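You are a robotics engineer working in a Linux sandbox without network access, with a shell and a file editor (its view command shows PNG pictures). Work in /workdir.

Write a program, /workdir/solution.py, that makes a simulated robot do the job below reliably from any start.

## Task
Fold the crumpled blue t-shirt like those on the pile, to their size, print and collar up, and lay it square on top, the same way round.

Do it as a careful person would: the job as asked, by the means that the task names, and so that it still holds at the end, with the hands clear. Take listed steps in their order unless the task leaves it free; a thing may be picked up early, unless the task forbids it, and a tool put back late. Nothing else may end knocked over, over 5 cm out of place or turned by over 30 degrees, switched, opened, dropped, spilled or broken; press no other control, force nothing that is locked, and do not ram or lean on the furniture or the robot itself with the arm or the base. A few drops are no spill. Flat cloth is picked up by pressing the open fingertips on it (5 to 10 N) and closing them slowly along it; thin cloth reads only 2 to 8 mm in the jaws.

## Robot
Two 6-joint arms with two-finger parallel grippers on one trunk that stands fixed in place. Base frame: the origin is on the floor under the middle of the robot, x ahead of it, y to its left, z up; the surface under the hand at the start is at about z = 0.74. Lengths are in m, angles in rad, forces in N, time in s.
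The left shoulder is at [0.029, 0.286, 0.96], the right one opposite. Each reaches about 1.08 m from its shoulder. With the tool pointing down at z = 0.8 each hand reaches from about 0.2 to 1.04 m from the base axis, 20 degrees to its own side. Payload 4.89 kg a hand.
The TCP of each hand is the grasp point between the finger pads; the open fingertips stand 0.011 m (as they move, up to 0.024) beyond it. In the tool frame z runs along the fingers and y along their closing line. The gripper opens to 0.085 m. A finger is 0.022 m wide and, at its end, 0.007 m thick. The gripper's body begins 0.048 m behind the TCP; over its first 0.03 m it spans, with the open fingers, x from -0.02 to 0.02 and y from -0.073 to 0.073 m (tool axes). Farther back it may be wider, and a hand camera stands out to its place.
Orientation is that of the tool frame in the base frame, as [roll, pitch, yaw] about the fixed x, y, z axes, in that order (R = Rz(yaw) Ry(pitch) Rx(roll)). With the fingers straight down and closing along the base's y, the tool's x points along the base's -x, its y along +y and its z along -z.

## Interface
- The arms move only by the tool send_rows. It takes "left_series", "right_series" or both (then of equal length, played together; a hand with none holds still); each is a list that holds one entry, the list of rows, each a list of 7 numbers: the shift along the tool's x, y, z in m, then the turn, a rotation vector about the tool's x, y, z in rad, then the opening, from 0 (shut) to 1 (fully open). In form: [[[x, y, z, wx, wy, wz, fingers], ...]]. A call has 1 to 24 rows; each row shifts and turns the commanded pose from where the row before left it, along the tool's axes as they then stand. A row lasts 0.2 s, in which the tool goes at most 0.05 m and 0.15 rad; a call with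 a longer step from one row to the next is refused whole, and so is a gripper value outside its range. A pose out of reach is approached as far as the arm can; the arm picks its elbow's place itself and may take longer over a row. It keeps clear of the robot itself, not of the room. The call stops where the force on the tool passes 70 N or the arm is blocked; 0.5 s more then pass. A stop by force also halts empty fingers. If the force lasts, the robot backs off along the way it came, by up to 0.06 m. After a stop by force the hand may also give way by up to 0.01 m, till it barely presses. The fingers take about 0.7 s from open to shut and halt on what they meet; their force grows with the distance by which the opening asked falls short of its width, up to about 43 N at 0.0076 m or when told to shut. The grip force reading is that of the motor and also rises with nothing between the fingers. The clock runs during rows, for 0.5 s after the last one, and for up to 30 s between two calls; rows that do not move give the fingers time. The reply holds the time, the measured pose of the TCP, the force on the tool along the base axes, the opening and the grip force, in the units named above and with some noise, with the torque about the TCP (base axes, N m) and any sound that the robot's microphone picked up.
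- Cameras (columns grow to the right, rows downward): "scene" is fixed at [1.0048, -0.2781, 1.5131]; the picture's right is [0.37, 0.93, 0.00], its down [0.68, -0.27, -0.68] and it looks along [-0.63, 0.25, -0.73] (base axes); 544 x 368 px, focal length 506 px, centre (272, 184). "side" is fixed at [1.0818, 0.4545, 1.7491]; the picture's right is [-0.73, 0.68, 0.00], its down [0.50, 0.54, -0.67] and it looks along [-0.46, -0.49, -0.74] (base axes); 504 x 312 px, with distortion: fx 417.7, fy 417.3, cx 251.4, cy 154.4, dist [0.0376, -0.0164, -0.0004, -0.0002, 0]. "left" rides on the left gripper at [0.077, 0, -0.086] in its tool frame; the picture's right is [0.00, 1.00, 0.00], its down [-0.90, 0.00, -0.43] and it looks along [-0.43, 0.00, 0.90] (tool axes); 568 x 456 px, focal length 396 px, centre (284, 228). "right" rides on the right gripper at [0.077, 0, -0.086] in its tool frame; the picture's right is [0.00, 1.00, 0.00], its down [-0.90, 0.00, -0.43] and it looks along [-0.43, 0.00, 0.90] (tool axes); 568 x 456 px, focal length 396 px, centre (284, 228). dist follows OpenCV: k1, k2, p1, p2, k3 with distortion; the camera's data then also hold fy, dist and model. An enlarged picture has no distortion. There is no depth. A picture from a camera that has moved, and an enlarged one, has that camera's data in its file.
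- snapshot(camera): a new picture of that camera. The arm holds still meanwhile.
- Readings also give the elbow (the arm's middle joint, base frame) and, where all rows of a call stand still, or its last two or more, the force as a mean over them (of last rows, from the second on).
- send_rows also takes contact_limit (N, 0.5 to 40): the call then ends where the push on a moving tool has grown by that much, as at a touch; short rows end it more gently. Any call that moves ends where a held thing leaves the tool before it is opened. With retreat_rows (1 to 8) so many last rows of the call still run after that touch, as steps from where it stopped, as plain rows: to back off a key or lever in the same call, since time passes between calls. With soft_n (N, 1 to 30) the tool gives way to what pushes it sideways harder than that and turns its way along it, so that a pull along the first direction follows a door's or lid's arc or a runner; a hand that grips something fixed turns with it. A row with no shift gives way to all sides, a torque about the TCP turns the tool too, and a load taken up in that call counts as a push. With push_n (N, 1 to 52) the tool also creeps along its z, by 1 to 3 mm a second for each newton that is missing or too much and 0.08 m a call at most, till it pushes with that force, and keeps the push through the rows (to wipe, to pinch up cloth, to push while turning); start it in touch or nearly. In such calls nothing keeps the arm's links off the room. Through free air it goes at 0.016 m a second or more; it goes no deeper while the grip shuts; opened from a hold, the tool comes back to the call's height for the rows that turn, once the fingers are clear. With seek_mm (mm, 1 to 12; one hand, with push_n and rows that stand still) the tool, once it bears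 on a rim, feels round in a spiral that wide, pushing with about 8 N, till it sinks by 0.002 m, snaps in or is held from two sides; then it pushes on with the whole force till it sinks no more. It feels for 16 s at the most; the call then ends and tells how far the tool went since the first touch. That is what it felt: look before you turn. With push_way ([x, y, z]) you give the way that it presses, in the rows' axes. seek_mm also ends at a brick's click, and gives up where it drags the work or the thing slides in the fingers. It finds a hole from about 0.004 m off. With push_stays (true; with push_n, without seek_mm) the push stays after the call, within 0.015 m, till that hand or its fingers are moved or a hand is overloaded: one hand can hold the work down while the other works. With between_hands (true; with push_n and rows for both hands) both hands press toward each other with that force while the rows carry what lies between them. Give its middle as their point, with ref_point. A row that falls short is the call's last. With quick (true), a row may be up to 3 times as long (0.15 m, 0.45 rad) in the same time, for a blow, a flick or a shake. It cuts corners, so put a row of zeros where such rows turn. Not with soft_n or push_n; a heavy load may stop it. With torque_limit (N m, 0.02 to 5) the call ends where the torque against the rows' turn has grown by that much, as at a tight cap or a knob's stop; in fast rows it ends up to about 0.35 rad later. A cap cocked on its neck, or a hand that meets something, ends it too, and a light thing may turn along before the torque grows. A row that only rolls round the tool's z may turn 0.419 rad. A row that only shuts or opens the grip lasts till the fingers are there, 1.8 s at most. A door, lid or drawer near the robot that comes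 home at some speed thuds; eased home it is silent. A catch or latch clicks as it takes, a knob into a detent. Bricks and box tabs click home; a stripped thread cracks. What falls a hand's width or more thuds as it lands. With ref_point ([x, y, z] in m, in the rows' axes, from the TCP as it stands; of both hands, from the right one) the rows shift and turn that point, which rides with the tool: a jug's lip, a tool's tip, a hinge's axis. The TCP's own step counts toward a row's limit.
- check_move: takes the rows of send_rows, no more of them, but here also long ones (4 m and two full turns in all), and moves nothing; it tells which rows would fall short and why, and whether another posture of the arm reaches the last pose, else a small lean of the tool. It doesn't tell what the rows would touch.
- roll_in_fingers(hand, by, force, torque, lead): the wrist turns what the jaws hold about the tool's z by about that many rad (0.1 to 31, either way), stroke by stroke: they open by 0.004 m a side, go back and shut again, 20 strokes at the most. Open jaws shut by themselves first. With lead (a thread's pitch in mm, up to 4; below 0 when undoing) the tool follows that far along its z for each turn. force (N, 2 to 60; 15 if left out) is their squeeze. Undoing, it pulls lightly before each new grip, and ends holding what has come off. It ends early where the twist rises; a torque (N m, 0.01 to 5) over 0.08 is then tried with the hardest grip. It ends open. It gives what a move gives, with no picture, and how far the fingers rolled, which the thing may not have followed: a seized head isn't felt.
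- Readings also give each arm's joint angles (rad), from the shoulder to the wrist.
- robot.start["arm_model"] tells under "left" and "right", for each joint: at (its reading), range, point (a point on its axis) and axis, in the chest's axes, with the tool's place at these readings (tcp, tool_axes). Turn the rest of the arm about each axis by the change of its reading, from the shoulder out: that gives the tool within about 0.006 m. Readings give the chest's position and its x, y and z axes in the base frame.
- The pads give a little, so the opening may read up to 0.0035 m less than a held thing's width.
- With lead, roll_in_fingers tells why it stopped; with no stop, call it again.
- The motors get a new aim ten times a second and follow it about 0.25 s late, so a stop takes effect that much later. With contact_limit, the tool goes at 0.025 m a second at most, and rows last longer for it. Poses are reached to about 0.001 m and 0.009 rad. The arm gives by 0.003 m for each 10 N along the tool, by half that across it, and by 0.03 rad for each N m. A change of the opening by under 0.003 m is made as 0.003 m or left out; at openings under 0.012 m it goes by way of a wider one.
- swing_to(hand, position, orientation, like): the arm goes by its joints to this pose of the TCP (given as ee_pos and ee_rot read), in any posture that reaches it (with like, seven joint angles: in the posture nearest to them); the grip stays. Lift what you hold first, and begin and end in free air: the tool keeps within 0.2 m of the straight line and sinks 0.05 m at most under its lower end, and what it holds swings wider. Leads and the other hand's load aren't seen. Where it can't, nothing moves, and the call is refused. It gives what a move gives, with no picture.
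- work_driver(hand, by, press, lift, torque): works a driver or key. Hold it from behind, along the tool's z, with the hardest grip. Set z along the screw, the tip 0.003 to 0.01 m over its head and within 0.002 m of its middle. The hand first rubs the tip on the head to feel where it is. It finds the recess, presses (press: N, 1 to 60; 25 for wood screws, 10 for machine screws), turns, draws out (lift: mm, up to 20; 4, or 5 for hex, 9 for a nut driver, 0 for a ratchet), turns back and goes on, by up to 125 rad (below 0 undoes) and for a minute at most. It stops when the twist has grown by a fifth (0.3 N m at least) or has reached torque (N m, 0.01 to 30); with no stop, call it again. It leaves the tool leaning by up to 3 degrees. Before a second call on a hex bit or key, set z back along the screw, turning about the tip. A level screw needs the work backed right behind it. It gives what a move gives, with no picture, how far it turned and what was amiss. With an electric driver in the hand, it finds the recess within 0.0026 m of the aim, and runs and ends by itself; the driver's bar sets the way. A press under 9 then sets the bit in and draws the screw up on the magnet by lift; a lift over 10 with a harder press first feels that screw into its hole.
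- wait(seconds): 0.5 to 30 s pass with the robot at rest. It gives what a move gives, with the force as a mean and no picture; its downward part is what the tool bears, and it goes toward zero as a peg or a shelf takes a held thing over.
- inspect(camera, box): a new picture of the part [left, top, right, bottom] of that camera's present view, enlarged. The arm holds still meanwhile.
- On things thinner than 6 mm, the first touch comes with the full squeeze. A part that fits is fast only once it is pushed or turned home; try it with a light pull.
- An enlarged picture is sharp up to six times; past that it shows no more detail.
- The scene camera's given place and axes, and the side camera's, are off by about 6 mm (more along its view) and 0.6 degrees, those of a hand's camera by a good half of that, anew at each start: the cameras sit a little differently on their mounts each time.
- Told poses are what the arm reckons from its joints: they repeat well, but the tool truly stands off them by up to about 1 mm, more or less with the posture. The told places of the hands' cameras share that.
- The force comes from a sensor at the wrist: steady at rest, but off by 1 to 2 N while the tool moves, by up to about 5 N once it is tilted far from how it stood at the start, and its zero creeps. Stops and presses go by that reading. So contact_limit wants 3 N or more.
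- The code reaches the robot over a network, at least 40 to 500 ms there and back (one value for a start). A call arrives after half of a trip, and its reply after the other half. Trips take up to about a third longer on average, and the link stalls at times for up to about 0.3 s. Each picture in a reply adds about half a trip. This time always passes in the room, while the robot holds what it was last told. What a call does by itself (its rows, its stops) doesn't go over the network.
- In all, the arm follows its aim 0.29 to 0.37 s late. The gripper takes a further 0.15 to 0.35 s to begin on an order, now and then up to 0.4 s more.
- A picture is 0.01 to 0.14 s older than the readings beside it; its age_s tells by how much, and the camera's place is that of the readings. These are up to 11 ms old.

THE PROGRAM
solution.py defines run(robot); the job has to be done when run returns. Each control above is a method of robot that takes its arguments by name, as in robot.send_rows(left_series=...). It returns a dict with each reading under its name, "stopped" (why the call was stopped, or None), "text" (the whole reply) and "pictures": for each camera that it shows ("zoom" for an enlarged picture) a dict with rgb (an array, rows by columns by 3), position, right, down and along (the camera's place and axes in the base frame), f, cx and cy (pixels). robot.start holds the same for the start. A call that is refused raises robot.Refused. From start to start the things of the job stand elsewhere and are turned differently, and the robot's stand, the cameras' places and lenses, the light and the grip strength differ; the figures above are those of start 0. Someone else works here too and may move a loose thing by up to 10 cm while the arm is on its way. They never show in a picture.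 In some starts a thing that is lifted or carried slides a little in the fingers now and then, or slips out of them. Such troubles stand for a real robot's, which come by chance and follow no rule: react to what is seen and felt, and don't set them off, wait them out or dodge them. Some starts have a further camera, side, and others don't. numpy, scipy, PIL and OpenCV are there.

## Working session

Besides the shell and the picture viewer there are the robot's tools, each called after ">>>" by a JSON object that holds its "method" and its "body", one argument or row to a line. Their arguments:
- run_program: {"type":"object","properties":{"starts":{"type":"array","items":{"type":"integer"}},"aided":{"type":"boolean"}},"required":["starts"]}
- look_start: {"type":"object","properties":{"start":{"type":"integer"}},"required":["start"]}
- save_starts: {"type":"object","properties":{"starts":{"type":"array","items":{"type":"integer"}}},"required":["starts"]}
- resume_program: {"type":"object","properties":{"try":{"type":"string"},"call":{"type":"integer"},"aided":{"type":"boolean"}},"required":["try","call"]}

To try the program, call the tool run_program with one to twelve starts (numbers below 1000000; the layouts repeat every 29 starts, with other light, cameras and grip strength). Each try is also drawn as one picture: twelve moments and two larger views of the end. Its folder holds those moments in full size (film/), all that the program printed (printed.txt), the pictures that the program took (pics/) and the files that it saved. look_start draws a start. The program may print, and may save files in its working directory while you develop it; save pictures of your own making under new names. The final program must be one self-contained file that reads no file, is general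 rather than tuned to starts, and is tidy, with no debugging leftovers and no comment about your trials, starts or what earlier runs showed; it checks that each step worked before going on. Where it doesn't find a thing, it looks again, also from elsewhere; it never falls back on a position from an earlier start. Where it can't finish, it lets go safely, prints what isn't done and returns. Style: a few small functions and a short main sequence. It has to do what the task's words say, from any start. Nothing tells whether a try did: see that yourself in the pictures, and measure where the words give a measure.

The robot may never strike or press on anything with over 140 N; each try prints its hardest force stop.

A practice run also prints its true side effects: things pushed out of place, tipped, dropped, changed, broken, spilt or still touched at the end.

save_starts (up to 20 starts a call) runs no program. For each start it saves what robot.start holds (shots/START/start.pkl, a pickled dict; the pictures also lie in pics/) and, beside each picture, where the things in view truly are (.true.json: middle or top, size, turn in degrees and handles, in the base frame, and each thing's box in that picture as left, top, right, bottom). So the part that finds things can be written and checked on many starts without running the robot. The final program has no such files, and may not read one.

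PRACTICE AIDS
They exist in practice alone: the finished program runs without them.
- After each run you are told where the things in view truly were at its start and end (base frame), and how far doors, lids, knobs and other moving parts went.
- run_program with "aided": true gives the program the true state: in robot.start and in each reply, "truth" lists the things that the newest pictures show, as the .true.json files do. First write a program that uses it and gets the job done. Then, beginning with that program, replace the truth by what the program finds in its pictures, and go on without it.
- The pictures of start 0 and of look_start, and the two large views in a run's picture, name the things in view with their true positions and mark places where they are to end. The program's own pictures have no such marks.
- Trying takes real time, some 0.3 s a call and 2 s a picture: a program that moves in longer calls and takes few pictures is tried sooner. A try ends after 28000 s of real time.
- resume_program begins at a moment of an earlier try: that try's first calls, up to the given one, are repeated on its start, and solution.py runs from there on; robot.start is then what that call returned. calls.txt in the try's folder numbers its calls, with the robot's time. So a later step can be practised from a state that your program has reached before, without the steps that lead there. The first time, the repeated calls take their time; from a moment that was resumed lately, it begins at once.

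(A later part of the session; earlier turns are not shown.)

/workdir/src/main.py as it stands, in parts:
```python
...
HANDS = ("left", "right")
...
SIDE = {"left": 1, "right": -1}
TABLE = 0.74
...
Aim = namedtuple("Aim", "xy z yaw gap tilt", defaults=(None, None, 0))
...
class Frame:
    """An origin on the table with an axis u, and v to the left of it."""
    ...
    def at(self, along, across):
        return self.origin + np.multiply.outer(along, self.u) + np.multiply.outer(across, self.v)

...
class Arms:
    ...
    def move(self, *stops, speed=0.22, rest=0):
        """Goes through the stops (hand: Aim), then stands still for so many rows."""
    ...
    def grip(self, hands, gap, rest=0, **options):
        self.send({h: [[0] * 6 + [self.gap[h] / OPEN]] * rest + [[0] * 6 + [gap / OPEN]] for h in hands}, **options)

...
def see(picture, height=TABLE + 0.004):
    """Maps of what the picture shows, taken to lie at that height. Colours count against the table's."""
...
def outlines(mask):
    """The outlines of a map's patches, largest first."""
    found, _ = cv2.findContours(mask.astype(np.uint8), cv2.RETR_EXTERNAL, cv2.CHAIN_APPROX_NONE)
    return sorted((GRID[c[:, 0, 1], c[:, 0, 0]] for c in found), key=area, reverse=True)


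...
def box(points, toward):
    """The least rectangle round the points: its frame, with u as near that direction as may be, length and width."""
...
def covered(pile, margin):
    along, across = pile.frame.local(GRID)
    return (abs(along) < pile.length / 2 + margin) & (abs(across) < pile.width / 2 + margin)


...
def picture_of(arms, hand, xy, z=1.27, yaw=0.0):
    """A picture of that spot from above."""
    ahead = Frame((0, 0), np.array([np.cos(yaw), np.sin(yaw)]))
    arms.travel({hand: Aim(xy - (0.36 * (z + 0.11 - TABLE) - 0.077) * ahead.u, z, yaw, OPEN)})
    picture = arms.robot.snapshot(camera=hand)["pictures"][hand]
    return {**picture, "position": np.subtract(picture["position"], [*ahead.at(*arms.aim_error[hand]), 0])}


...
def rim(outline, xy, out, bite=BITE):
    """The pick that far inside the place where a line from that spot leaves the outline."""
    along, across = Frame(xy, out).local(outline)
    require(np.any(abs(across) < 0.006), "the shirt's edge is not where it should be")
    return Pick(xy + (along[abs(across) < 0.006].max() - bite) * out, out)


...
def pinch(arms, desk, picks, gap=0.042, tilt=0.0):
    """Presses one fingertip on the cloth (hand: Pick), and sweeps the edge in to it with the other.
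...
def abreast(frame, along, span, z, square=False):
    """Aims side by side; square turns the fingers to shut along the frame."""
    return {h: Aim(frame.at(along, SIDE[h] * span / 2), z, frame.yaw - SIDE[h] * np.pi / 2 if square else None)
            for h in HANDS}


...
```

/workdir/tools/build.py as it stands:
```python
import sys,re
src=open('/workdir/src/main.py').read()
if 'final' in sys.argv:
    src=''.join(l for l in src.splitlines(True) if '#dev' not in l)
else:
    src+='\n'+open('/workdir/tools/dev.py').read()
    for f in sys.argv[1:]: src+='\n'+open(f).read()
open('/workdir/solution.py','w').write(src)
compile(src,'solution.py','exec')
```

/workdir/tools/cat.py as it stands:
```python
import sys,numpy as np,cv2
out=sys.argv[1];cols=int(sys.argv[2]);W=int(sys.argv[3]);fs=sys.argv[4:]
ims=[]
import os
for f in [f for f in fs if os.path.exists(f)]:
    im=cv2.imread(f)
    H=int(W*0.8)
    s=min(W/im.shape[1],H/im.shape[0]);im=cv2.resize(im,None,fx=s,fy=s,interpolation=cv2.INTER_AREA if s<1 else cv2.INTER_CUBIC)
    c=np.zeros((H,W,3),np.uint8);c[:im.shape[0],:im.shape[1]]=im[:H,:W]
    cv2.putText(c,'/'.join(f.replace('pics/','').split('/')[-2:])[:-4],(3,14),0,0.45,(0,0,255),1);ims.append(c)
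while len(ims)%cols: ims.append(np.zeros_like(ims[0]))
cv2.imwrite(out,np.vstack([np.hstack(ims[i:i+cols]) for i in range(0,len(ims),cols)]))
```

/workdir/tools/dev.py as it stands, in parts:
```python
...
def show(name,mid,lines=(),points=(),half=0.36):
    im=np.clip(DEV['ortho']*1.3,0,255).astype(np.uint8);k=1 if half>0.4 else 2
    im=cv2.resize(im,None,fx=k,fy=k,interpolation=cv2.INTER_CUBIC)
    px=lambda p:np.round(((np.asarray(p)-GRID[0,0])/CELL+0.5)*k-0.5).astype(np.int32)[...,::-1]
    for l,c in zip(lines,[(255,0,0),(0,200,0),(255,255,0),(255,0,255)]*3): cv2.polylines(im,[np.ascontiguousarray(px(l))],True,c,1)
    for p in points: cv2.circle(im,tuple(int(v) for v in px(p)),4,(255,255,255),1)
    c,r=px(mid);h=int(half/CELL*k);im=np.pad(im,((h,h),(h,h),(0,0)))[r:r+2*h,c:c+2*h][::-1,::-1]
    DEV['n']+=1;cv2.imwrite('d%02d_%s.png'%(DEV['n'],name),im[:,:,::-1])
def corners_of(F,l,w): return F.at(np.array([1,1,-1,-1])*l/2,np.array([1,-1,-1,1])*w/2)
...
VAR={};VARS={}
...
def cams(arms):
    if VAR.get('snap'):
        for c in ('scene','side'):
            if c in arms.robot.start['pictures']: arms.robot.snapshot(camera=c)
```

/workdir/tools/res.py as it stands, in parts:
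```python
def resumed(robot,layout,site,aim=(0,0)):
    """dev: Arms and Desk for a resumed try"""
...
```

View /workdir/runs/026_start22/pics/000_side.png

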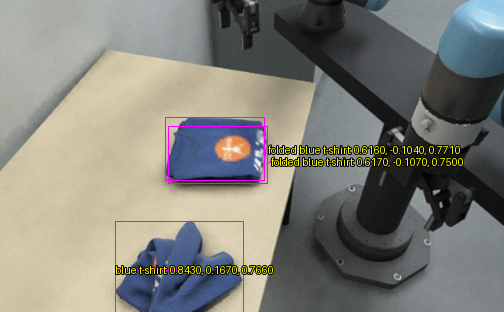

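```bash
cd /workdir; ls runs | tail -20; ls runs/025_start21; cat src/r1.py; cat tools/res.py; cat tools/t7.py; cat tools/t3.py; cat tools/notes.py; cat tools/ed.py
```

```text
020_start16
020_start2
020_start21
020_start24
021_start0
021_start12
021_start16
021_start2
021_start21
021_start24
022_start12
022_start16
022_start2
022_start21
022_start24
022_start5
023_start21
024_start21
025_start21
026_start22
calls.txt
d01_strip.png
d02_pile.png
d03_packet.png
d04_final.png
film
film.png
log.txt
pics
printed.txt
solution.py
VAR.update(snap=1,half='hem',tilt=0.22,dz=1,bz=0.013)
def run(robot):
    arms,desk=resumed(robot,21,(0.59,0.1),(-0.002,0.001))
    brush(arms,Frame((0.59,0.2),np.array([1.,0])),'left')
    stack(arms, desk, fold_in_half(arms, desk))
def resumed(robot,layout,site,aim=(0,0)):
    """dev: Arms and Desk for a resumed try"""
    s0=_pickle.load(open('/workdir/shots/0/start.pkl','rb'))
    robot.start.setdefault('arm_model',s0['arm_model']); robot.start.setdefault('pictures',{})
    if not robot.start['pictures']: robot.start['pictures']={'scene':0}
    robot=Spy(robot); arms=Arms(robot); arms.aim_error['left']+=aim
    for h in HANDS:
        g=robot.start[h+'_finger_gap']; arms.gap[h]=0 if g<0.012 else min(g,OPEN)
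    t=_pickle.load(open('/workdir/tools/tables.pkl','rb'))[layout]
    pile=Pile(Frame(t['pile'],np.array([np.cos(t['yaw']),np.sin(t['yaw'])])),0.239,0.206,0.778,None)
    return arms,Desk(filled(t['box']),pile,Frame(site,np.array([1.,0])))
import sys,glob,pickle,time;sys.path.insert(0,'tools')
exec(open('src/main.py').read());exec(open('tools/dev.py').read())
note=lambda *a:None; show=lambda *a,**k:None
T=pickle.load(open('tools/tables.pkl','rb'))
class R: start=pickle.load(open('shots/0/start.pkl','rb'))
arms=Arms(R)
def wr(r,z):
    l=np.linspace(0,1.4,281)
    w=np.hypot(np.sqrt(r*r-.127**2)-.267*np.sin(l)-.1*np.cos(l),z-.96+.267*np.cos(l)-.1*np.sin(l));i=np.argmin(np.maximum(w,0.8));return '%.2f(%.2f,%.3f)'%(r,l[i],w[i])
for s in range(29):
    t=T[s];F=Frame(t['pile'],np.array([np.cos(t['yaw']),np.sin(t['yaw'])]));pile=Pile(F,0.235,0.21,0.78,None)
    try: S=plan_site(arms,filled(t['box']),pile);st='%s %.0f'%(S.origin.round(2),np.degrees(S.yaw))
    except Setback: st='none'
    print(s,np.round(t['pile'],2),'%.0f'%np.degrees(t['yaw']),'site',st,'L start',wr(arms.reach('left',F.at(0.15,0.082)),1.04),'touch',wr(arms.reach('left',F.at(0.12,0.082)),1.0),'end',wr(arms.reach('left',F.at(-0.088,0.082)),0.81),'R end %.2f'%arms.reach('right',F.at(-0.088,-0.082)))
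import sys,glob,pickle,time;sys.path.insert(0,'tools')
from ortho import load
exec(open('src/main.py').read());exec(open('tools/dev.py').read())
note=lambda *a:print(*[np.round(x,3) if not isinstance(x,str) else x for x in a]); show=lambda *a,**k:None
T=pickle.load(open('tools/tables.pkl','rb'))
class R: start=pickle.load(open('shots/0/start.pkl','rb'))
arms=Arms(R)
for s in range(29):
    t=T[s];pile=Pile(Frame(t['pile'],np.array([np.cos(t['yaw']),np.sin(t['yaw'])])),0.235,0.21,0.78,None)
    print(s,end=' ');plan_site(arms,filled(t['box']),pile)
import sys,glob,re
for d in sorted(glob.glob('runs/'+sys.argv[1]+'*')):
    print('==',d);last='';st=[]
    for l in open(d+'/log.txt'):
        if l.startswith('#'):
            last=l.split()[0]+' '+l.split()[1]
            if 'STOP' in l: print('  ',l[:250].strip())
        elif l.startswith('>> stretch'): st.append('%s:%s'%tuple(l.split()[2:4]))
        elif l.startswith('>>') or ('note' in l and ('short' in l or 'reach' in l or 'sound' in l or 'heard' in l)):
            if st: print('     stretch',' '.join(st[-5:]),'n=%d'%len(st));st=[]
            print('  ',last,l.strip().replace(', ',',')[:300])
    if st: print('     stretch',' '.join(st[-5:]),'n=%d'%len(st))
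import re
P='/workdir/src/main.py'
S={'s':open(P).read()}
def rep(a,b,n=1):
    assert S['s'].count(a)>=1,a
    assert n==0 or S['s'].count(a)==n,(a,S['s'].count(a))
    S['s']=S['s'].replace(a,b)
def fn(name,new):
    """replace a top-level function (with its decorator)"""
    m=re.search(r'^(@\w+\n)?def '+name+r'\(.*?(?=^\S(?!.*#dev)|\Z)',S['s'],re.S|re.M) if False else None
    L=S['s'].split('\n');i=next(k for k,l in enumerate(L) if l.startswith('def '+name+'('))
    j=i+1
    while j<len(L) and (not L[j] or L[j][0]==' '): j+=1
    while not L[j-1]: j-=1
    if L[i-1].startswith('@'): i-=1
    if not new.strip(): j+=2
    L[i:j]=new.strip('\n').split('\n') if new.strip() else [];S['s']='\n'.join(L)
def save(): open(P,'w').write(S['s']);compile(S['s'],P,'exec')
```

```bash
cd /workdir; python tools/notes.py 022 | cut -c1-220 | head -150
```

```text
== runs/022_start12
    >> layout 12 {'snap': 1,'half': 'hem','left': 0.07,'right': 0.12}
   #7 t=None >> pile [0.531,-0.311] 9.462 0.239 0.208 0.779 [-0.035,0.005]
   #7 t=None >> site [0.6,0.12] -0.0 0.899 0.0560000017285347
     stretch 0.408:-0.13 0.432:0.75 0.456:-0.33 0.48:1.19 0.504:3.45 n=5
   #31 t=None >> hem? 0.286 0.023 1.0 -21.727 0.37
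   #33 t=None >> hem? 0.263 0.024 1.0 -19.537 0.376
   #33 t=None >> SETBACK the hem does not show
     stretch 0.414:-0.26 0.438:0.84 0.462:0.72 0.486:1.3 0.51:3.49 n=5
   #58 t=None >> hem? 0.331 0.003 1.0 -4.85 0.352
   #60 t=None >> hem? 0.329 0.005 1.0 -4.185 0.35
     stretch 0.261:-0.6 0.273:-0.2 0.285:-0.04 0.297:0.86 0.309:2.3 n=5
   #75 t=None >> flat 0.343 0.485 -4.216 -1.14
   #75 t=None >> misfit 0.0 0.0 False
   #79 t=None >> aim 0.006 -0.007
   #81 t=None >> flat 0.343 0.487 -4.181 -1.487
   #81 t=None >> flat at [0.827,0.298] [0.81,-0.046]
   #99 t=None >> hem out -0.011
   #117 t=None >> hem out 0.015
   #119 t=None >> strip 0.484 0.244 0.767
   #130 t=None >> pile [0.531,-0.312] 9.337 0.238 0.209 0.777 [-0.035,0.005]
   #132 t=None >> packet 0.25 0.246 0.862
   #132 t=None >> open end [-0.067,-0.065] -0.0
== runs/022_start16
    >> layout 16 {'snap': 1,'half': 'collar','left': 0.07,'right': 0.12}
   #7 t=None >> pile [0.522,-0.34] -2.786 0.239 0.205 0.776 [-0.035,0.008]
   #7 t=None >> site [0.59,0.11] -0.0 0.885 0.06199999898672104
     stretch 0.443:0.81 0.467:1.4 0.491:1.64 0.515:2.03 0.539:5.02 n=6
   #32 t=None >> hem? 0.344 0.008 1.0 -1.665 0.352
   #34 t=None >> hem? 0.342 0.008 1.0 -1.675 0.352
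     stretch 0.268:0.26 0.28:0.86 0.292:0.97 0.304:1.72 0.316:3.77 n=5
   #49 t=None >> flat 0.346 0.486 -1.24 0.741
   #49 t=None >> misfit 0.0 0.0 False
   #53 t=None >> aim 0.003 0.003
   #55 t=None >> flat 0.344 0.485 -1.234 0.086
   #55 t=None >> flat at [0.819,0.284] [0.816,-0.06]
   #73 t=None >> hem out -0.015
   #91 t=None >> hem out -0.005
   #93 t=None >> strip 0.488 0.214 0.838
   #104 t=None >> pile [0.522,-0.339] -3.888 0.238 0.206 0.777 [-0.035,0.006]
   #106 t=None >> packet 0.234 0.214 0.858
   #106 t=None >> open end [0.069,0.051] -0.0
== runs/022_start2
    >> layout 2 {'snap': 1,'half': 'hem','left': 0.12,'right': 0.07}
   #7 t=None >> pile [0.524,-0.31] -0.0 0.24 0.208 0.771 [-0.036,0.005]
   #7 t=None >> site [0.58,0.13] -0.0 0.887 0.05400000140070915
     stretch 0.435:0.9 0.459:0.99 0.483:1.48 0.507:2.97 0.531:7.09 n=6
   #32 t=None >> hem? 0.33 0.008 1.0 -3.122 0.349
   #34 t=None >> hem? 0.339 0.01 1.0 -3.386 0.347
     stretch 0.269:0.49 0.281:0.59 0.293:1.25 0.305:2.06 0.317:4.05 n=6
   #50 t=None >> flat 0.34 0.476 0.372 1.218
   #50 t=None >> misfit 0.0 0.0 False
   #54 t=None >> aim 0.002 -0.001
   #56 t=None >> flat 0.34 0.479 0.0 1.503
   #56 t=None >> flat at [0.802,0.308] [0.807,-0.036]
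   #74 t=None >> hem out 0.017
   #92 t=None >> hem out -0.022
   #94 t=None >> strip 0.471 0.239 0.769
   #105 t=None >> pile [0.523,-0.311] 0.716 0.238 0.207 0.771 [-0.035,0.006]
   #107 t=None >> packet 0.253 0.239 0.766
   #107 t=None >> open end [-0.062,-0.035] 4.236
== runs/022_start21
    >> layout 21 {'snap': 1,'half': 'hem','left': 0,'right': 0}
   #7 t=None >> pile [0.437,-0.344] -0.0 0.238 0.205 0.774 [-0.035,0.007]
   #7 t=None >> site [0.59,0.1] -0.0 0.88 0.06199999898672104
     stretch 0.43:0.22 0.454:0.72 0.478:1.58 0.502:4.09 n=4
   #30 t=None >> hem? 0.344 0.006 1.0 -5.677 0.353
   #32 t=None >> hem? 0.34 0.003 1.0 -6.415 0.353
     stretch 0.279:-0.03 0.291:0.4 0.303:0.58 0.315:2.0 0.327:3.0 n=6
   #48 t=None >> flat 0.352 0.487 -0.49 1.288
   #48 t=None >> misfit 0.0 0.0 False
   #52 t=None >> aim -0.002 0.001
   #54 t=None >> flat 0.352 0.487 -0.064 1.113
   #54 t=None >> flat at [0.82,0.271] [0.823,-0.073]
   #64 t=None >> hem out 0.066
   #80 t=None >> hem out 0.062
   #88 t=None >> strip 0.496 0.207 0.906
   #99 t=None >> pile [0.438,-0.344] -0.0 0.239 0.205 0.774 [-0.035,0.007]
   #101 t=None >> packet 0.25 0.207 0.908
   #101 t=None >> open end [-0.081,-0.083] -1.736
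   #106 t=193.8 >> MISS
   #110 t=None >> pile [0.438,-0.345] -0.0 0.24 0.207 0.773 [-0.035,0.007]
   #112 t=None >> packet 0.248 0.208 0.885
   #112 t=None >> open end [-0.08,-0.074] -1.71
   #117 t=215.8 >> MISS
   #121 t=None >> pile [0.437,-0.344] -0.0 0.237 0.205 0.776 [-0.034,0.007]
   #123 t=None >> packet 0.248 0.207 0.89
   #123 t=None >> open end [-0.084,-0.074] -1.736
   #128 t=236.8 >> SETBACK the fingers missed the cloth
== runs/022_start24
    >> layout 24 {'snap': 1,'half': 'collar','left': 0,'right': 0}
   #7 t=None >> pile [0.588,-0.323] -1.061 0.239 0.205 0.785 [-0.035,0.008]
   #7 t=None >> site [0.6,0.12] 0.385 0.9 0.05999999865889549
     stretch 0.447:1.235 0.471:1.171 0.495:1.862 0.519:3.084 0.543:5.29 n=6
   #32 t=None >> hem? 0.334 0.032 0.994 12.07 0.468
   #32 t=None >> cuffs 0.478
     stretch 0.452:1.312 0.476:1.082 0.5:1.558 0.524:2.383 0.548:4.553 n=6
   #48 t=None >> hem? 0.323 0.0 1.0 2.815 0.346
     stretch 0.281:0.5 0.293:1.312 0.305:1.367 0.317:2.782 0.329:5.433 n=7
   #65 t=None >> flat 0.34 0.482 -0.306 -0.471
   #65 t=None >> misfit 0.0 0.0 False
   #69 t=None >> aim -0.005 -0.004
   #71 t=None >> flat 0.339 0.482 -0.2 -0.3
   #71 t=None >> flat at [0.829,0.3] [0.827,-0.044]
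   #81 t=None >> hem out 0.062
   #97 t=None >> hem out 0.059
   #105 t=None >> strip 0.503 0.207 0.888
   #116 t=None >> pile [0.588,-0.322] -2.324 0.238 0.205 0.787 [-0.035,0.007]
   #118 t=None >> packet 0.245 0.214 0.899
   #118 t=None >> open end [0.081,0.08] -3.9
== runs/022_start5
    >> layout 5 {'snap': 1,'half': 'hem','left': 0.12,'right': 0.07}
   #7 t=None >> pile [0.731,-0.302] -30.009 0.238 0.207 0.775 [-0.034,0.007]
   #7 t=None >> site [0.72,0.11] 0.382 0.999 0.02199999988079071
     stretch 0.421:-0.381 0.445:0.462 0.469:0.952 0.493:3.071 n=4
   #30 t=None >> hem? 0.333 0.007 1.0 -8.658 0.352
   #32 t=None >> hem? 0.333 0.007 1.0 -8.658 0.352
     stretch 0.286:0.746 0.298:0.87 0.31:0.632 0.322:2.082 0.334:4.814 n=7
   #49 t=None >> flat 0.347 0.479 1.178 1.229
   #49 t=None >> misfit 0.0 0.0 False
   #53 t=None >> aim 0.002 -0.005
   #55 t=None >> flat 0.347 0.479 1.383 1.496
   #55 t=None >> flat at [0.942,0.297] [0.951,-0.047]
   #73 t=None >> hem out 0.006
   #91 t=None >> hem out -0.014
   #93 t=None >> strip 0.486 0.235 0.8
   #104 t=None >> pile [0.733,-0.302] -31.197 0.24 0.209 0.773 [-0.035,0.006]
   #106 t=None >> packet 0.241 0.231 0.862
   #106 t=None >> open end [-0.072,-0.068] 1.931
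```

```bash
cd /workdir; python tools/cat.py view/a.png 4 400 runs/023_start21/d0{1,3,4}*.png runs/022_start24/d*final.png runs/024_start21/d0{1,3,4}*.png runs/022_start16/d*final.png runs/025_start21/d0{1,3,4}*.png runs/022_start24/d*strip.png; python tools/t7.py; cat runs/024_start21/printed.txt | tail -30
```

```text
0 [ 0.61 -0.32] -3 site [0.67 0.09] 0 L start 0.97(0.46,0.800) touch 0.94(0.33,0.799) end 0.80(0.00,0.700) R end 0.45
1 [ 0.81 -0.24] -14 site [0.76 0.15] 1 L start 1.11(1.28,0.817) touch 1.08(0.98,0.800) end 0.89(0.00,0.786) R end 0.66
2 [ 0.54 -0.31] 3 site [0.56 0.13] -0 L start 0.89(0.20,0.799) touch 0.87(0.08,0.800) end 0.76(0.00,0.656) R end 0.39
3 [ 0.68 -0.18] 26 site [0.61 0.25] -0 L start 0.85(0.07,0.799) touch 0.83(0.00,0.787) end 0.75(0.00,0.653) R end 0.59
4 [ 0.68 -0.42] -16 site [0.68 0.01] -0 L start 1.12(1.28,0.833) touch 1.10(1.25,0.805) end 0.92(0.09,0.799) R end 0.51
5 [ 0.73 -0.3 ] -30 site [0.72 0.11] 0 L start 1.11(1.28,0.824) touch 1.08(1.05,0.800) end 0.88(0.00,0.780) R end 0.56
6 [ 0.84 -0.38] -24 site [0.77 0.  ] 0 L start 1.23(1.28,0.945) touch 1.21(1.25,0.914) end 1.01(0.42,0.799) R end 0.67
7 [ 0.7  -0.35] 29 site [0.67 0.05] -0 L start 0.96(0.42,0.800) touch 0.95(0.34,0.799) end 0.90(0.01,0.799) R end 0.60
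8 [ 0.73 -0.34] -24 site [0.76 0.08] -0 L start 1.12(1.28,0.834) touch 1.09(1.25,0.803) end 0.90(0.00,0.799) R end 0.56
9 [ 0.72 -0.48] 28 site [0.72 0.  ] -0 L start 1.07(1.01,0.800) touch 1.07(0.89,0.799) end 1.03(0.54,0.800) R end 0.65
10 [ 0.68 -0.28] 30 site [0.62 0.16] -0 L start 0.89(0.21,0.800) touch 0.88(0.12,0.799) end 0.83(0.00,0.734) R end 0.58
11 [ 0.66 -0.34] -11 site [0.67 0.09] 0 L start 1.05(0.82,0.800) touch 1.02(0.64,0.800) end 0.85(0.00,0.754) R end 0.50
12 [ 0.54 -0.31] 12 site [0.6  0.13] -0 L start 0.87(0.12,0.799) touch 0.85(0.01,0.800) end 0.77(0.00,0.665) R end 0.42
13 [ 0.55 -0.42] -17 site [0.6  0.06] 1 L start 1.04(0.78,0.800) touch 1.02(0.60,0.799) end 0.85(0.00,0.753) R end 0.38
14 [ 0.67 -0.11] 19 site [0.67 0.27] -0 L start 0.83(0.00,0.800) touch 0.81(0.00,0.765) end 0.69(0.00,0.595) R end 0.59
15 [ 0.56 -0.24] -27 site [0.57 0.16] -0 L start 0.94(0.35,0.800) touch 0.91(0.20,0.800) end 0.71(0.00,0.612) R end 0.41
16 [ 0.53 -0.34] -2 site [0.56 0.11] -0 L start 0.92(0.31,0.799) touch 0.90(0.18,0.800) end 0.78(0.00,0.677) R end 0.38
17 [ 0.44 -0.48] 27 site [0.56 0.  ] -0 L start 0.90(0.22,0.800) touch 0.90(0.16,0.800) end 0.91(0.03,0.800) R end 0.38
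18 [ 0.61 -0.28] -6 site [0.67 0.14] -0 L start 0.95(0.40,0.799) touch 0.93(0.27,0.799) end 0.77(0.00,0.670) R end 0.46
19 [ 0.59 -0.63] -11 site [0.61 0.  ] -0 L start 1.21(1.28,0.922) touch 1.19(1.25,0.898) end 1.05(0.69,0.800) R end 0.50
20 [ 0.66 -0.28] -1 site [0.67 0.14] -0 L start 0.97(0.47,0.799) touch 0.95(0.33,0.800) end 0.80(0.00,0.696) R end 0.51
21 [ 0.44 -0.34] 1 site [0.56 0.1 ] -0 L start 0.86(0.10,0.800) touch 0.85(0.00,0.797) end 0.74(0.00,0.644) R end 0.30
22 [ 0.62 -0.1 ] -33 site [0.87 0.2 ] 45 L start 0.90(0.24,0.799) touch 0.87(0.09,0.799) end 0.67(0.00,0.566) R end 0.53
23 [ 0.74 -0.42] 11 site [0.72 0.  ] -0 L start 1.09(1.28,0.801) touch 1.07(0.94,0.799) end 0.97(0.25,0.799) R end 0.62
24 [ 0.6  -0.32] -2 site [0.6  0.13] 0 L start 0.96(0.43,0.799) touch 0.94(0.30,0.799) end 0.80(0.00,0.698) R end 0.45
25 [ 0.43 -0.39] 10 site [0.56 0.06] -0 L start 0.86(0.11,0.799) touch 0.85(0.01,0.799) end 0.79(0.00,0.691) R end 0.30
26 [ 0.73 -0.42] -17 site [0.76 0.02] -0 L start 1.16(1.28,0.873) touch 1.14(1.25,0.844) end 0.96(0.21,0.799) R end 0.56
27 [ 0.68 -0.6 ] 20 site [0.65 0.  ] -0 L start 1.16(1.28,0.871) touch 1.15(1.25,0.859) end 1.10(1.07,0.821) R end 0.64
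28 [ 0.62 -0.21] 11 site [0.57 0.19] 0 L start 0.86(0.10,0.800) touch 0.84(0.00,0.795) end 0.73(0.00,0.626) R end 0.50
```

View /workdir/view/a.png

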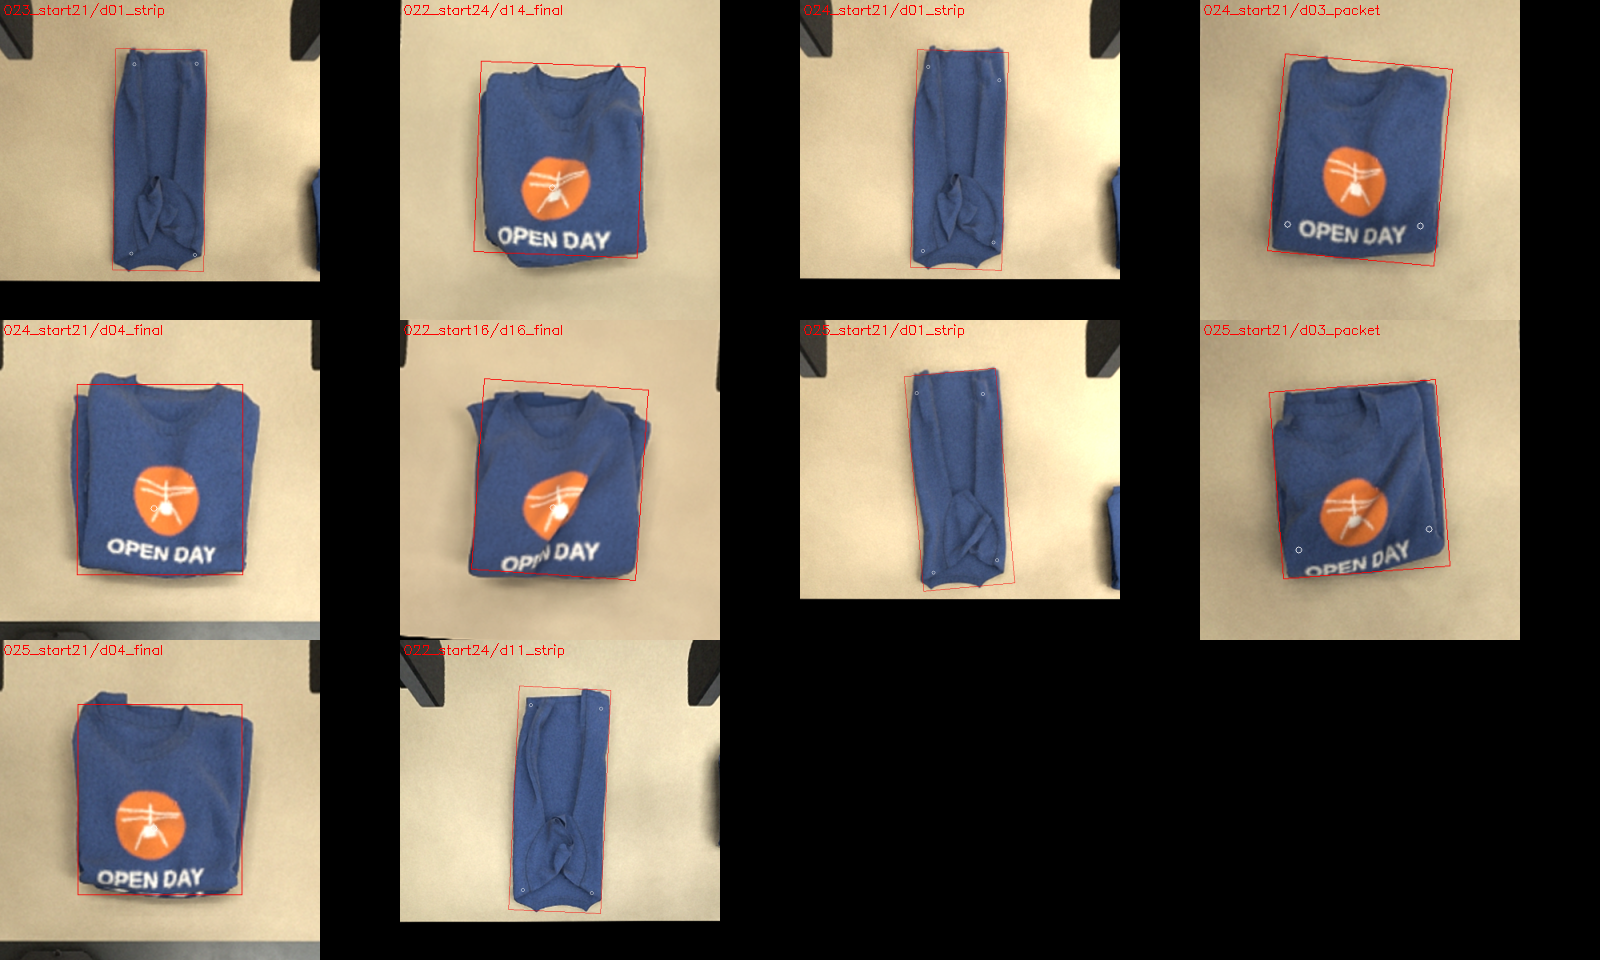

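```bash
cd /workdir; tail -32 runs/024_start21/calls.txt | cut -c1-200; python tools/notes.py 024 | cut -c1-200; ls runs/024_start21/pics runs/024_start21/film
```

```text
84 149.0 s send_rows
85 150.4 s send_rows
86 151.7 s send_rows
87 155.7 s send_rows
88 156.7 s send_rows
89 156.8 s snapshot
90 161.6 s send_rows
91 165.0 s send_rows
92 165.2 s snapshot
93 165.5 s snapshot
94 171.2 s send_rows
95 172.3 s send_rows
96 173.9 s send_rows
97 175.3 s send_rows
98 179.4 s send_rows
99 179.6 s snapshot
100 181.3 s send_rows
101 181.4 s snapshot
102 186.1 s send_rows
103 186.3 s snapshot
104 191.4 s send_rows
105 194.4 s send_rows
106 194.6 s snapshot
107 194.8 s snapshot
108 200.8 s send_rows
109 202.5 s send_rows
110 202.7 s snapshot
111 206.8 s send_rows
112 208.3 s send_rows
113 212.3 s send_rows
114 212.5 s snapshot
115 212.8 s snapshot
== runs/024_start21
    >> layout 21 {'snap': 1,'half': 'hem','tilt': 0.22,'dz': 1}
   #2 t=None >> strip 0.49 0.21 0.189 -1.142
   #6 t=None >> gaps [5.6,4.0]
   #14 t=None >> pile [0.438,-0.345] -0.0 0.238 0.207 0.772 [-0.035,0.007]
   #16 t=None >> packet 0.246 0.209 0.886
   #16 t=None >> spine [-0.088,-0.075] -5.194
   #20 t=None >> gaps [6.4,8.8]
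runs/024_start21/film:
00_152s.png
01_162s.png
02_162s.png
03_171s.png
04_181s.png
05_191s.png
06_191s.png
07_203s.png
08_203s.png
09_213s.png
10_213s.png
11_213s.png

runs/024_start21/pics:
114_left.json
114_left.png
118_left.json
118_left.png
119_right.json
119_right.png
126_right.json
126_right.png
129_right.json
129_right.png
131_right.json
131_right.png
135_left.json
135_left.png
136_right.json
136_right.png
140_scene.json
140_scene.png
144_right.json
144_right.png
145_scene.json
145_scene.png
```

```bash
cd /workdir; cat > src/r2.py <<'EOF'
VAR.update(snap=1,tilt=0.22,dz=1)
def run(robot):
    arms,desk=resumed(robot,21,(0.59,0.1),(-0.002,0.001))
    pile=desk.pile._replace(frame=Frame((0.441,-0.345),np.array([1.,0])))
    hand='right'; xy=np.array([0.70,0.1])
    view = see(picture_of(arms, hand, xy, 1.12), TABLE + 0.012)
    patches = outlines(view.cloth & desk.top & ~covered(pile, 0.012))
    packet, length, width = box(patches[0], desk.site.u)
    picks = {hand: rim(patches[0], packet.origin, -packet.u, 0.036)}
    show('packet', packet.origin, [corners_of(packet, length, width)], [p.xy for p in picks.values()], half=0.2)
    pinch(arms, desk, picks, 0.055, 0.22)
    one=lambda F,a,z:{hand:Aim(F.at(a,0),z,F.yaw+np.pi/2)}
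    arms.move(one(packet,-0.07,TABLE+0.12),speed=0.16); cams(arms)
    arms.move(one(packet,0.05,pile.top+length+0.02),one(pile.frame,0.15,pile.top+length+0.02),speed=0.16,rest=2); cams(arms)
    arms.move(*(one(pile.frame, along, pile.top + height) for along, height in ((0.12, length - 0.03), (0.04, length - 0.08))), speed=0.12); cams(arms)
    arms.move(*(one(pile.frame, along, pile.top + height) for along, height in ((-0.06, 0.07), (0.04 - length / 2, 0.028))), speed=0.12); cams(arms)
    arms.grip([hand], 0.034)
    view = see(picture_of(arms, hand, pile.frame.origin, 1.2, pile.frame.yaw), pile.top + 0.015)
    show('final', pile.frame.origin, [corners_of(*pile[:3])], [], half=0.2)
    cams(arms)
EOF
python tools/build.py tools/res.py src/r2.py
```

```text
(no output)
```

>>> {"method": "resume_program", "body": {
  "try": "024_start21",
  "call": 100
}}

```text
start 21: the program ran to its end; ended at 215 s after 18 calls; force stops 0; side effects: none; picture: runs/027_start21/film.png
truly, at the start (base frame, m): blue t-shirt middle [0.462, -0.048, 0.766], its own corners (two of the hem, then the upper outer ends) [[0.406, -0.069, 0.746], [0.435, -0.023, 0.742], [0.471, -0.082, 0.741], [0.467, 0.098, 0.747]], the middle of its top edge [0.504, -0.011, 0.742], 21% lying open; folded blue t-shirt middle [0.443, -0.344, 0.771], turned -89.0 degrees; folded blue t-shirt middle [0.441, -0.352, 0.75], turned -92.0 degrees
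truly, at the end (base frame, m): blue t-shirt middle [0.46, -0.348, 0.798], its own corners (two of the hem, then the upper outer ends) [[0.585, -0.294, 0.769], [0.532, -0.374, 0.786], [0.477, -0.409, 0.797], [0.556, -0.257, 0.754]], the middle of its top edge [0.551, -0.353, 0.783], 25% lying open
```

```bash
cd /workdir; ls runs/027_start21/pics/*.png; python tools/cat.py view/a.png 3 600 runs/027_start21/pics/*scene.png runs/027_start21/d02*.png
```

```text
runs/027_start21/pics/131_right.png
runs/027_start21/pics/135_right.png
runs/027_start21/pics/137_scene.png
runs/027_start21/pics/140_scene.png
runs/027_start21/pics/142_scene.png
runs/027_start21/pics/144_scene.png
runs/027_start21/pics/147_right.png
runs/027_start21/pics/148_scene.png
```

View /workdir/view/a.png

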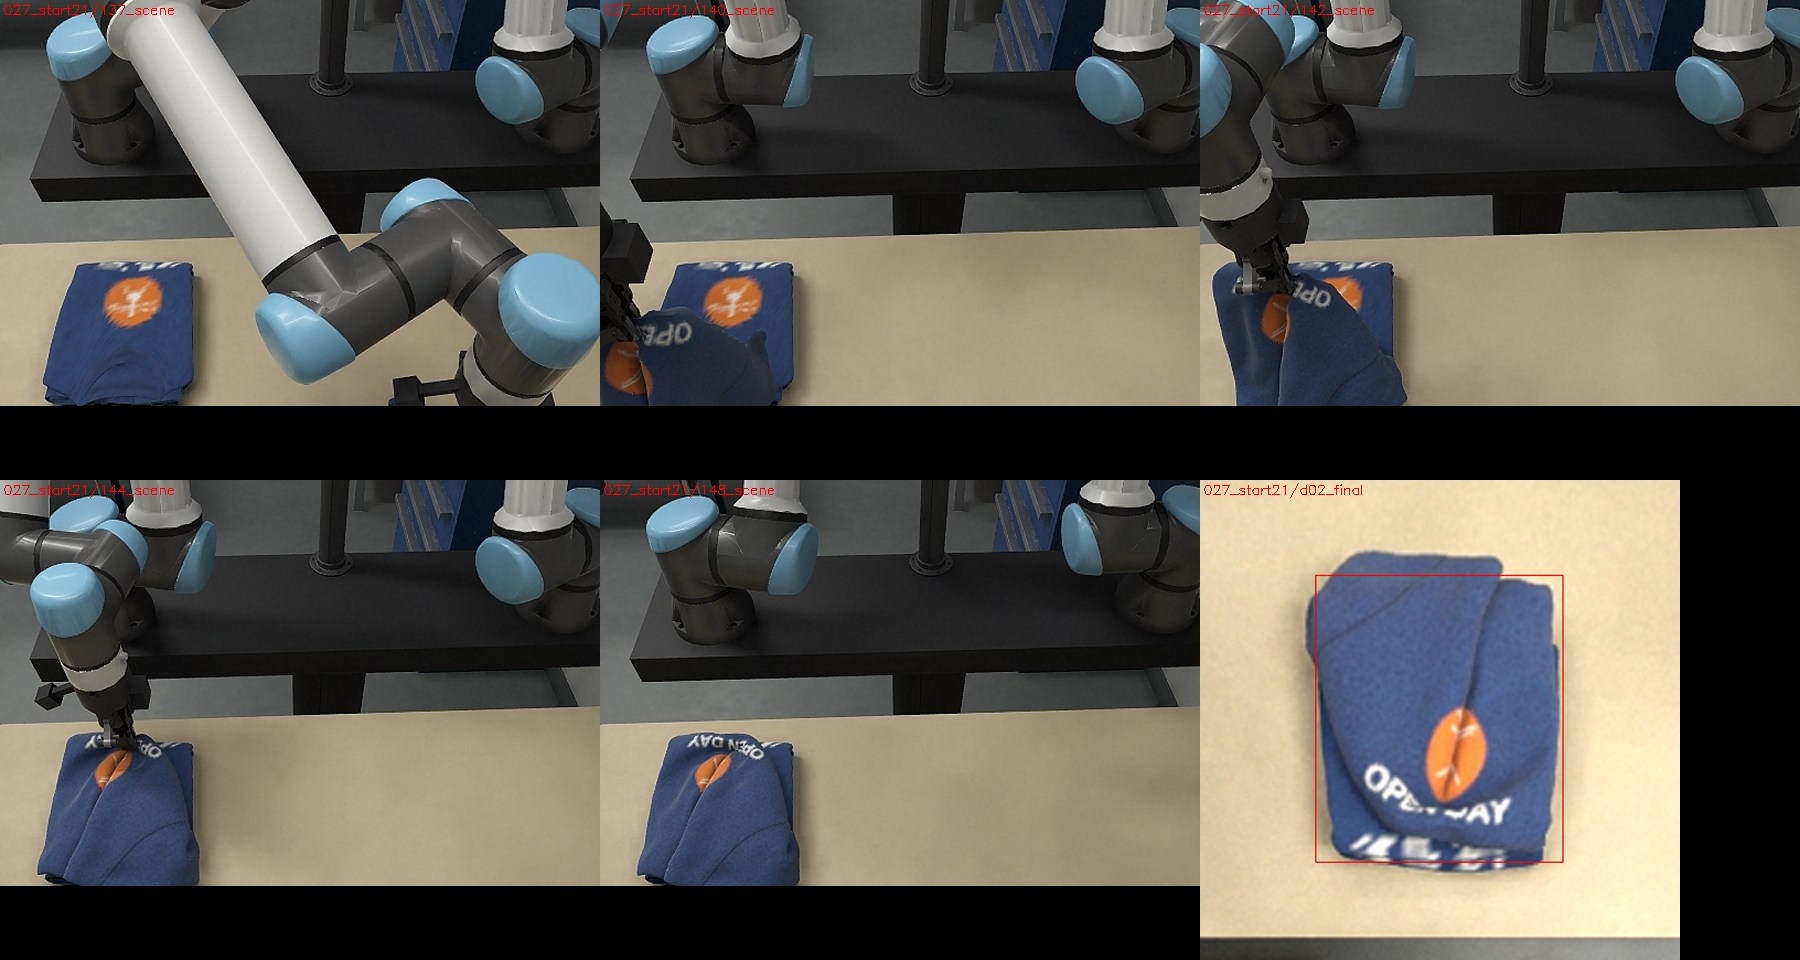

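```bash
cd /workdir; cat > src/r2.py <<'EOF'
VAR.update(snap=1,tilt=0.22,dz=1)
def run(robot):
    arms,desk=resumed(robot,21,(0.59,0.1),(-0.002,0.001))
    pile=desk.pile._replace(frame=Frame((0.443,-0.345),np.array([1.,0])))
    hand='right'; xy=np.array([0.70,0.1])
    view = see(picture_of(arms, hand, xy, 1.12), TABLE + 0.012)
    patches = outlines(view.cloth & desk.top & ~covered(pile, 0.012))
    packet, length, width = box(patches[0], desk.site.u)
    span=width-0.044
    picks = {h: rim(patches[0], packet.at(0, SIDE[h] * span / 2), -packet.u, 0.032) for h in HANDS}
    pinch(arms, desk, picks, 0.05, 0.22)
    def two(F,a,z,t=0): return {h:x._replace(tilt=-SIDE[h]*t) for h,x in abreast(F,a,span,z,True).items()}
    P=pile.frame;T=pile.top
    arms.move(two(packet,-0.07,TABLE+0.12),two(packet,0.0,T+length+0.02),two(P,0.02,T+length+0.02,0.8),speed=0.16,rest=2); cams(arms)
    place0=arms.place
    arms.place=lambda h: place0(h)._replace(tilt=-SIDE[h]*0.8,yaw=-SIDE[h]*np.pi/2)
    arms.move(two(P,0.0,T+length-0.03,0.8),two(P,-0.07,T+length-0.08,0.8),two(P,-0.15,T+0.07,0.8),two(P,-0.19,T+0.015,0.8),speed=0.12); cams(arms)
    arms.move(two(P,-0.14,T+0.015,0.8),speed=0.08); cams(arms)
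    arms.move(two(P,-0.088,T+0.02,0.8),speed=0.08); cams(arms)
    arms.grip(HANDS, 0.022)
    arms.move(two(P,-0.15,T+0.04,0.8),speed=0.08); cams(arms)
    arms.move(two(P,-0.15,T+0.14,0),speed=0.15)
    arms.place=place0
    view = see(picture_of(arms, hand, pile.frame.origin, 1.2, pile.frame.yaw), pile.top + 0.015)
    show('final', pile.frame.origin, [corners_of(*pile[:3])], [], half=0.2)
EOF
python tools/build.py tools/res.py src/r2.py
```

```text
(no output)
```

>>> {"method": "resume_program", "body": {
  "try": "024_start21",
  "call": 100
}}

```text
start 21: the program crashed; ended at 203 s after 10 calls; force stops 0; side effects: visitor tee is still touched; picture: runs/028_start21/film.png
truly, at the start (base frame, m): blue t-shirt middle [0.462, -0.048, 0.766], its own corners (two of the hem, then the upper outer ends) [[0.406, -0.069, 0.746], [0.435, -0.023, 0.742], [0.471, -0.082, 0.741], [0.467, 0.098, 0.747]], the middle of its top edge [0.504, -0.011, 0.742], 21% lying open; folded blue t-shirt middle [0.443, -0.344, 0.771], turned -89.0 degrees; folded blue t-shirt middle [0.441, -0.352, 0.75], turned -92.0 degrees
truly, at the end (base frame, m): blue t-shirt middle [0.431, -0.351, 0.899], its own corners (two of the hem, then the upper outer ends) [[0.443, -0.304, 0.791], [0.442, -0.405, 0.788], [0.436, -0.427, 0.87], [0.419, -0.268, 0.903]], the middle of its top edge [0.459, -0.358, 0.783], 10% lying open; folded blue t-shirt middle [0.443, -0.344, 0.771], turned -89.0 degrees; folded blue t-shirt middle [0.441, -0.352, 0.75], turned -92.0 degrees
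Traceback (most recent call last):
  File "solution.py", line 800, in run
    arms.move(two(P,0.0,T+length-0.03,0.8),two(P,-0.07,T+length-0.08,0.8),two(P,-0.15,T+0.07,0.8),two(P,-0.19,T+0.015,0.8),speed=0.12); cams(arms)
    ~~~~~~~~~^^^^^^^^^^^^^^^^^^^^^^^^^^^^^^^^^^^^^^^^^^^^^^^^^^^^^^^^^^^^^^^^^^^^^^^^^^^^^^^^^^^^^^^^^^^^^^^^^^^^^^^^^^^^^^^^^^^^^^^^^
  File "solution.py", line 131, in move
    require(norm(self.pose(h)[0] - part[-1][h][1]) < 0.025, f"the {h} hand fell short")
    ~~~~~~~^^^^^^^^^^^^^^^^^^^^^^^^^^^^^^^^^^^^^^^^^^^^^^^^^^^^^^^^^^^^^^^^^^^^^^^^^^^^
  File "solution.py", line 40, in require
    raise Setback(trouble)
<run_path>.Setback: the left hand fell short
```

```bash
cd /workdir; python tools/cat.py view/a.png 3 600 runs/028_start21/pics/*scene.png runs/028_start21/d01*.png; cat runs/028_start21/log.txt | cut -c1-250
```

```text
>> layout 13 {'snap': 1, 'tilt': 0.22, 'dz': 1}
#1 t=185.0 real=3/3 send_rows [13]   L [0.4499, 0.4801, 1.0741] F[-0.3, -0.4, -0.2] gap 0.0276 0.1 | R [0.6004, 0.1003, 1.1413] F[-0.5, 0.0, -0.2] gap 0.0848 0.2
#2 t=None real=1/3 snapshot  {'camera': 'right'}  
      note taken
#3 t=189.6 real=5/9 send_rows [16]   L [0.6028, 0.1825, 0.7772] F[-0.8, -0.2, 0.1] gap 0.0508 0.0 | R [0.5981, 0.0173, 0.7773] F[-0.2, -0.7, -0.5] gap 0.05 0.1
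#4 t=192.9 real=24/33 send_rows [7] {'push_n': 7}  L [0.6313, 0.1813, 0.7705] F[-1.5, -0.2, 7.3] gap 0.0068 36.7 | R [0.6269, 0.0165, 0.7694] F[0.9, 0.3, 7.4] gap 0.0076 35.8
#5 t=None real=3/36 snapshot  {'camera': 'left'}  
      note taken
#6 t=None real=3/39 snapshot  {'camera': 'right'}  
      note taken
>> gaps [6.8, 7.6]
#7 t=199.0 real=49/87 send_rows [24]   L [0.5124, -0.1543, 1.0612] F[-0.2, -0.7, -0.8] gap 0.0064 37.0 | R [0.5126, -0.3171, 1.0664] F[-0.6, -1.5, -0.9] gap 0.0072 33.5
#8 t=201.0 real=16/103 send_rows [6]   L [0.4453, -0.2634, 1.0582] F[-0.4, -0.4, -1.2] gap 0.0064 36.9 | R [0.4481, -0.4268, 1.0641] F[-0.7, -2.1, -0.3] gap 0.0072 33.6
#9 t=None real=3/107 snapshot  {'camera': 'scene'}  
      note taken
#10 t=202.8 real=13/120 send_rows [15]   L [0.3909, -0.262, 0.988] F[0.0, -1.4, -1.1] gap 0.0064 36.9 | R [0.403, -0.4275, 0.9984] F[-0.8, -2.0, -0.8] gap 0.0072 32.8
      note right hand out of reach, approached as far as the arm can: row 4 (row 4: the arm would meet the robot's body; short by 0.016 m and 0.0 rad)
```

View /workdir/view/a.png

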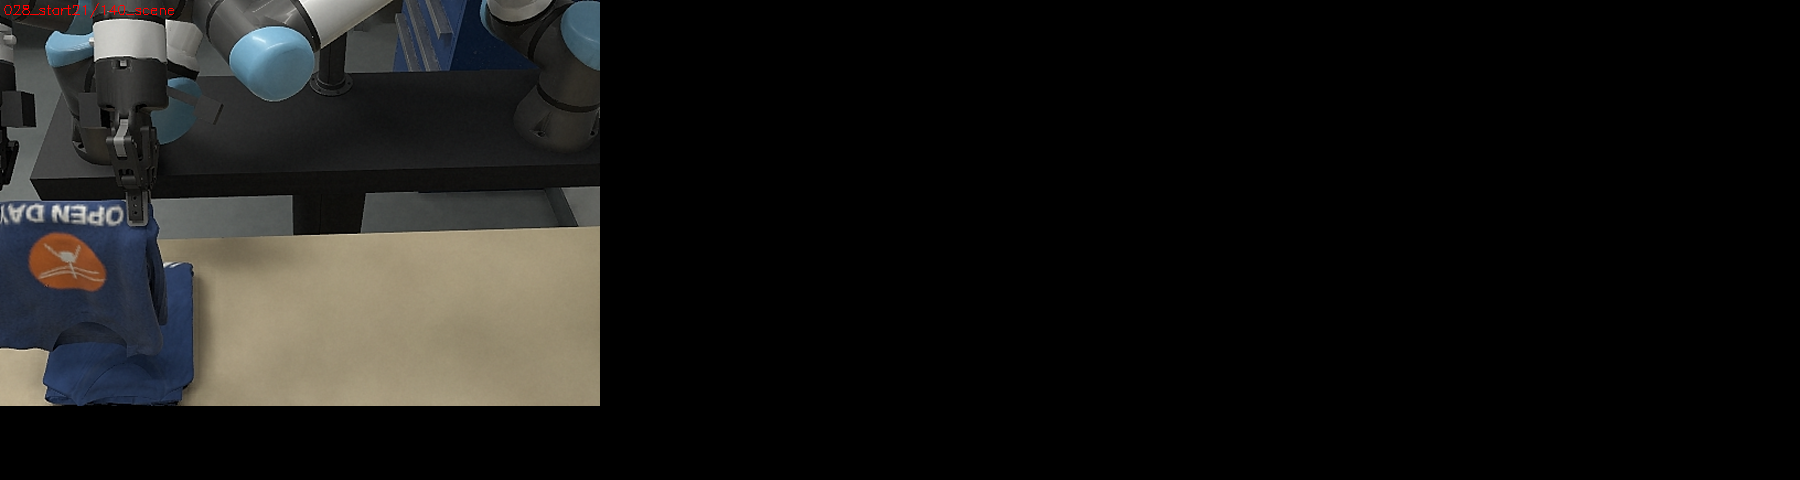

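```bash
cd /workdir; sed -n 108,120p runs/022_start24/calls.txt; sed -i 's/resumed(robot,21,(0.59,0.1),(-0.002,0.001))/resumed(robot,24,(0.6,0.12),(-0.005,-0.004))/; s/Frame((0.443,-0.345),np.array(\[1.,0\]))/Frame((0.596,-0.322),np.array([1.,-0.03]))/; s/xy=np.array(\[0.70,0.1\])/xy=np.array([0.71,0.12])/' src/r2.py; python tools/build.py tools/res.py src/r2.py; head -6 src/r2.py
```

```text
108 227.4 s snapshot
109 228.1 s snapshot
110 234.1 s send_rows
111 235.7 s send_rows
112 237.3 s send_rows
113 241.3 s send_rows
114 241.7 s snapshot
115 243.6 s send_rows
116 244.0 s snapshot
117 248.9 s send_rows
118 249.3 s snapshot
119 254.9 s send_rows
120 258.0 s send_rows
VAR.update(snap=1,tilt=0.22,dz=1)
def run(robot):
    arms,desk=resumed(robot,24,(0.6,0.12),(-0.005,-0.004))
    pile=desk.pile._replace(frame=Frame((0.596,-0.322),np.array([1.,-0.03])))
    hand='right'; xy=np.array([0.71,0.12])
    view = see(picture_of(arms, hand, xy, 1.12), TABLE + 0.012)
```

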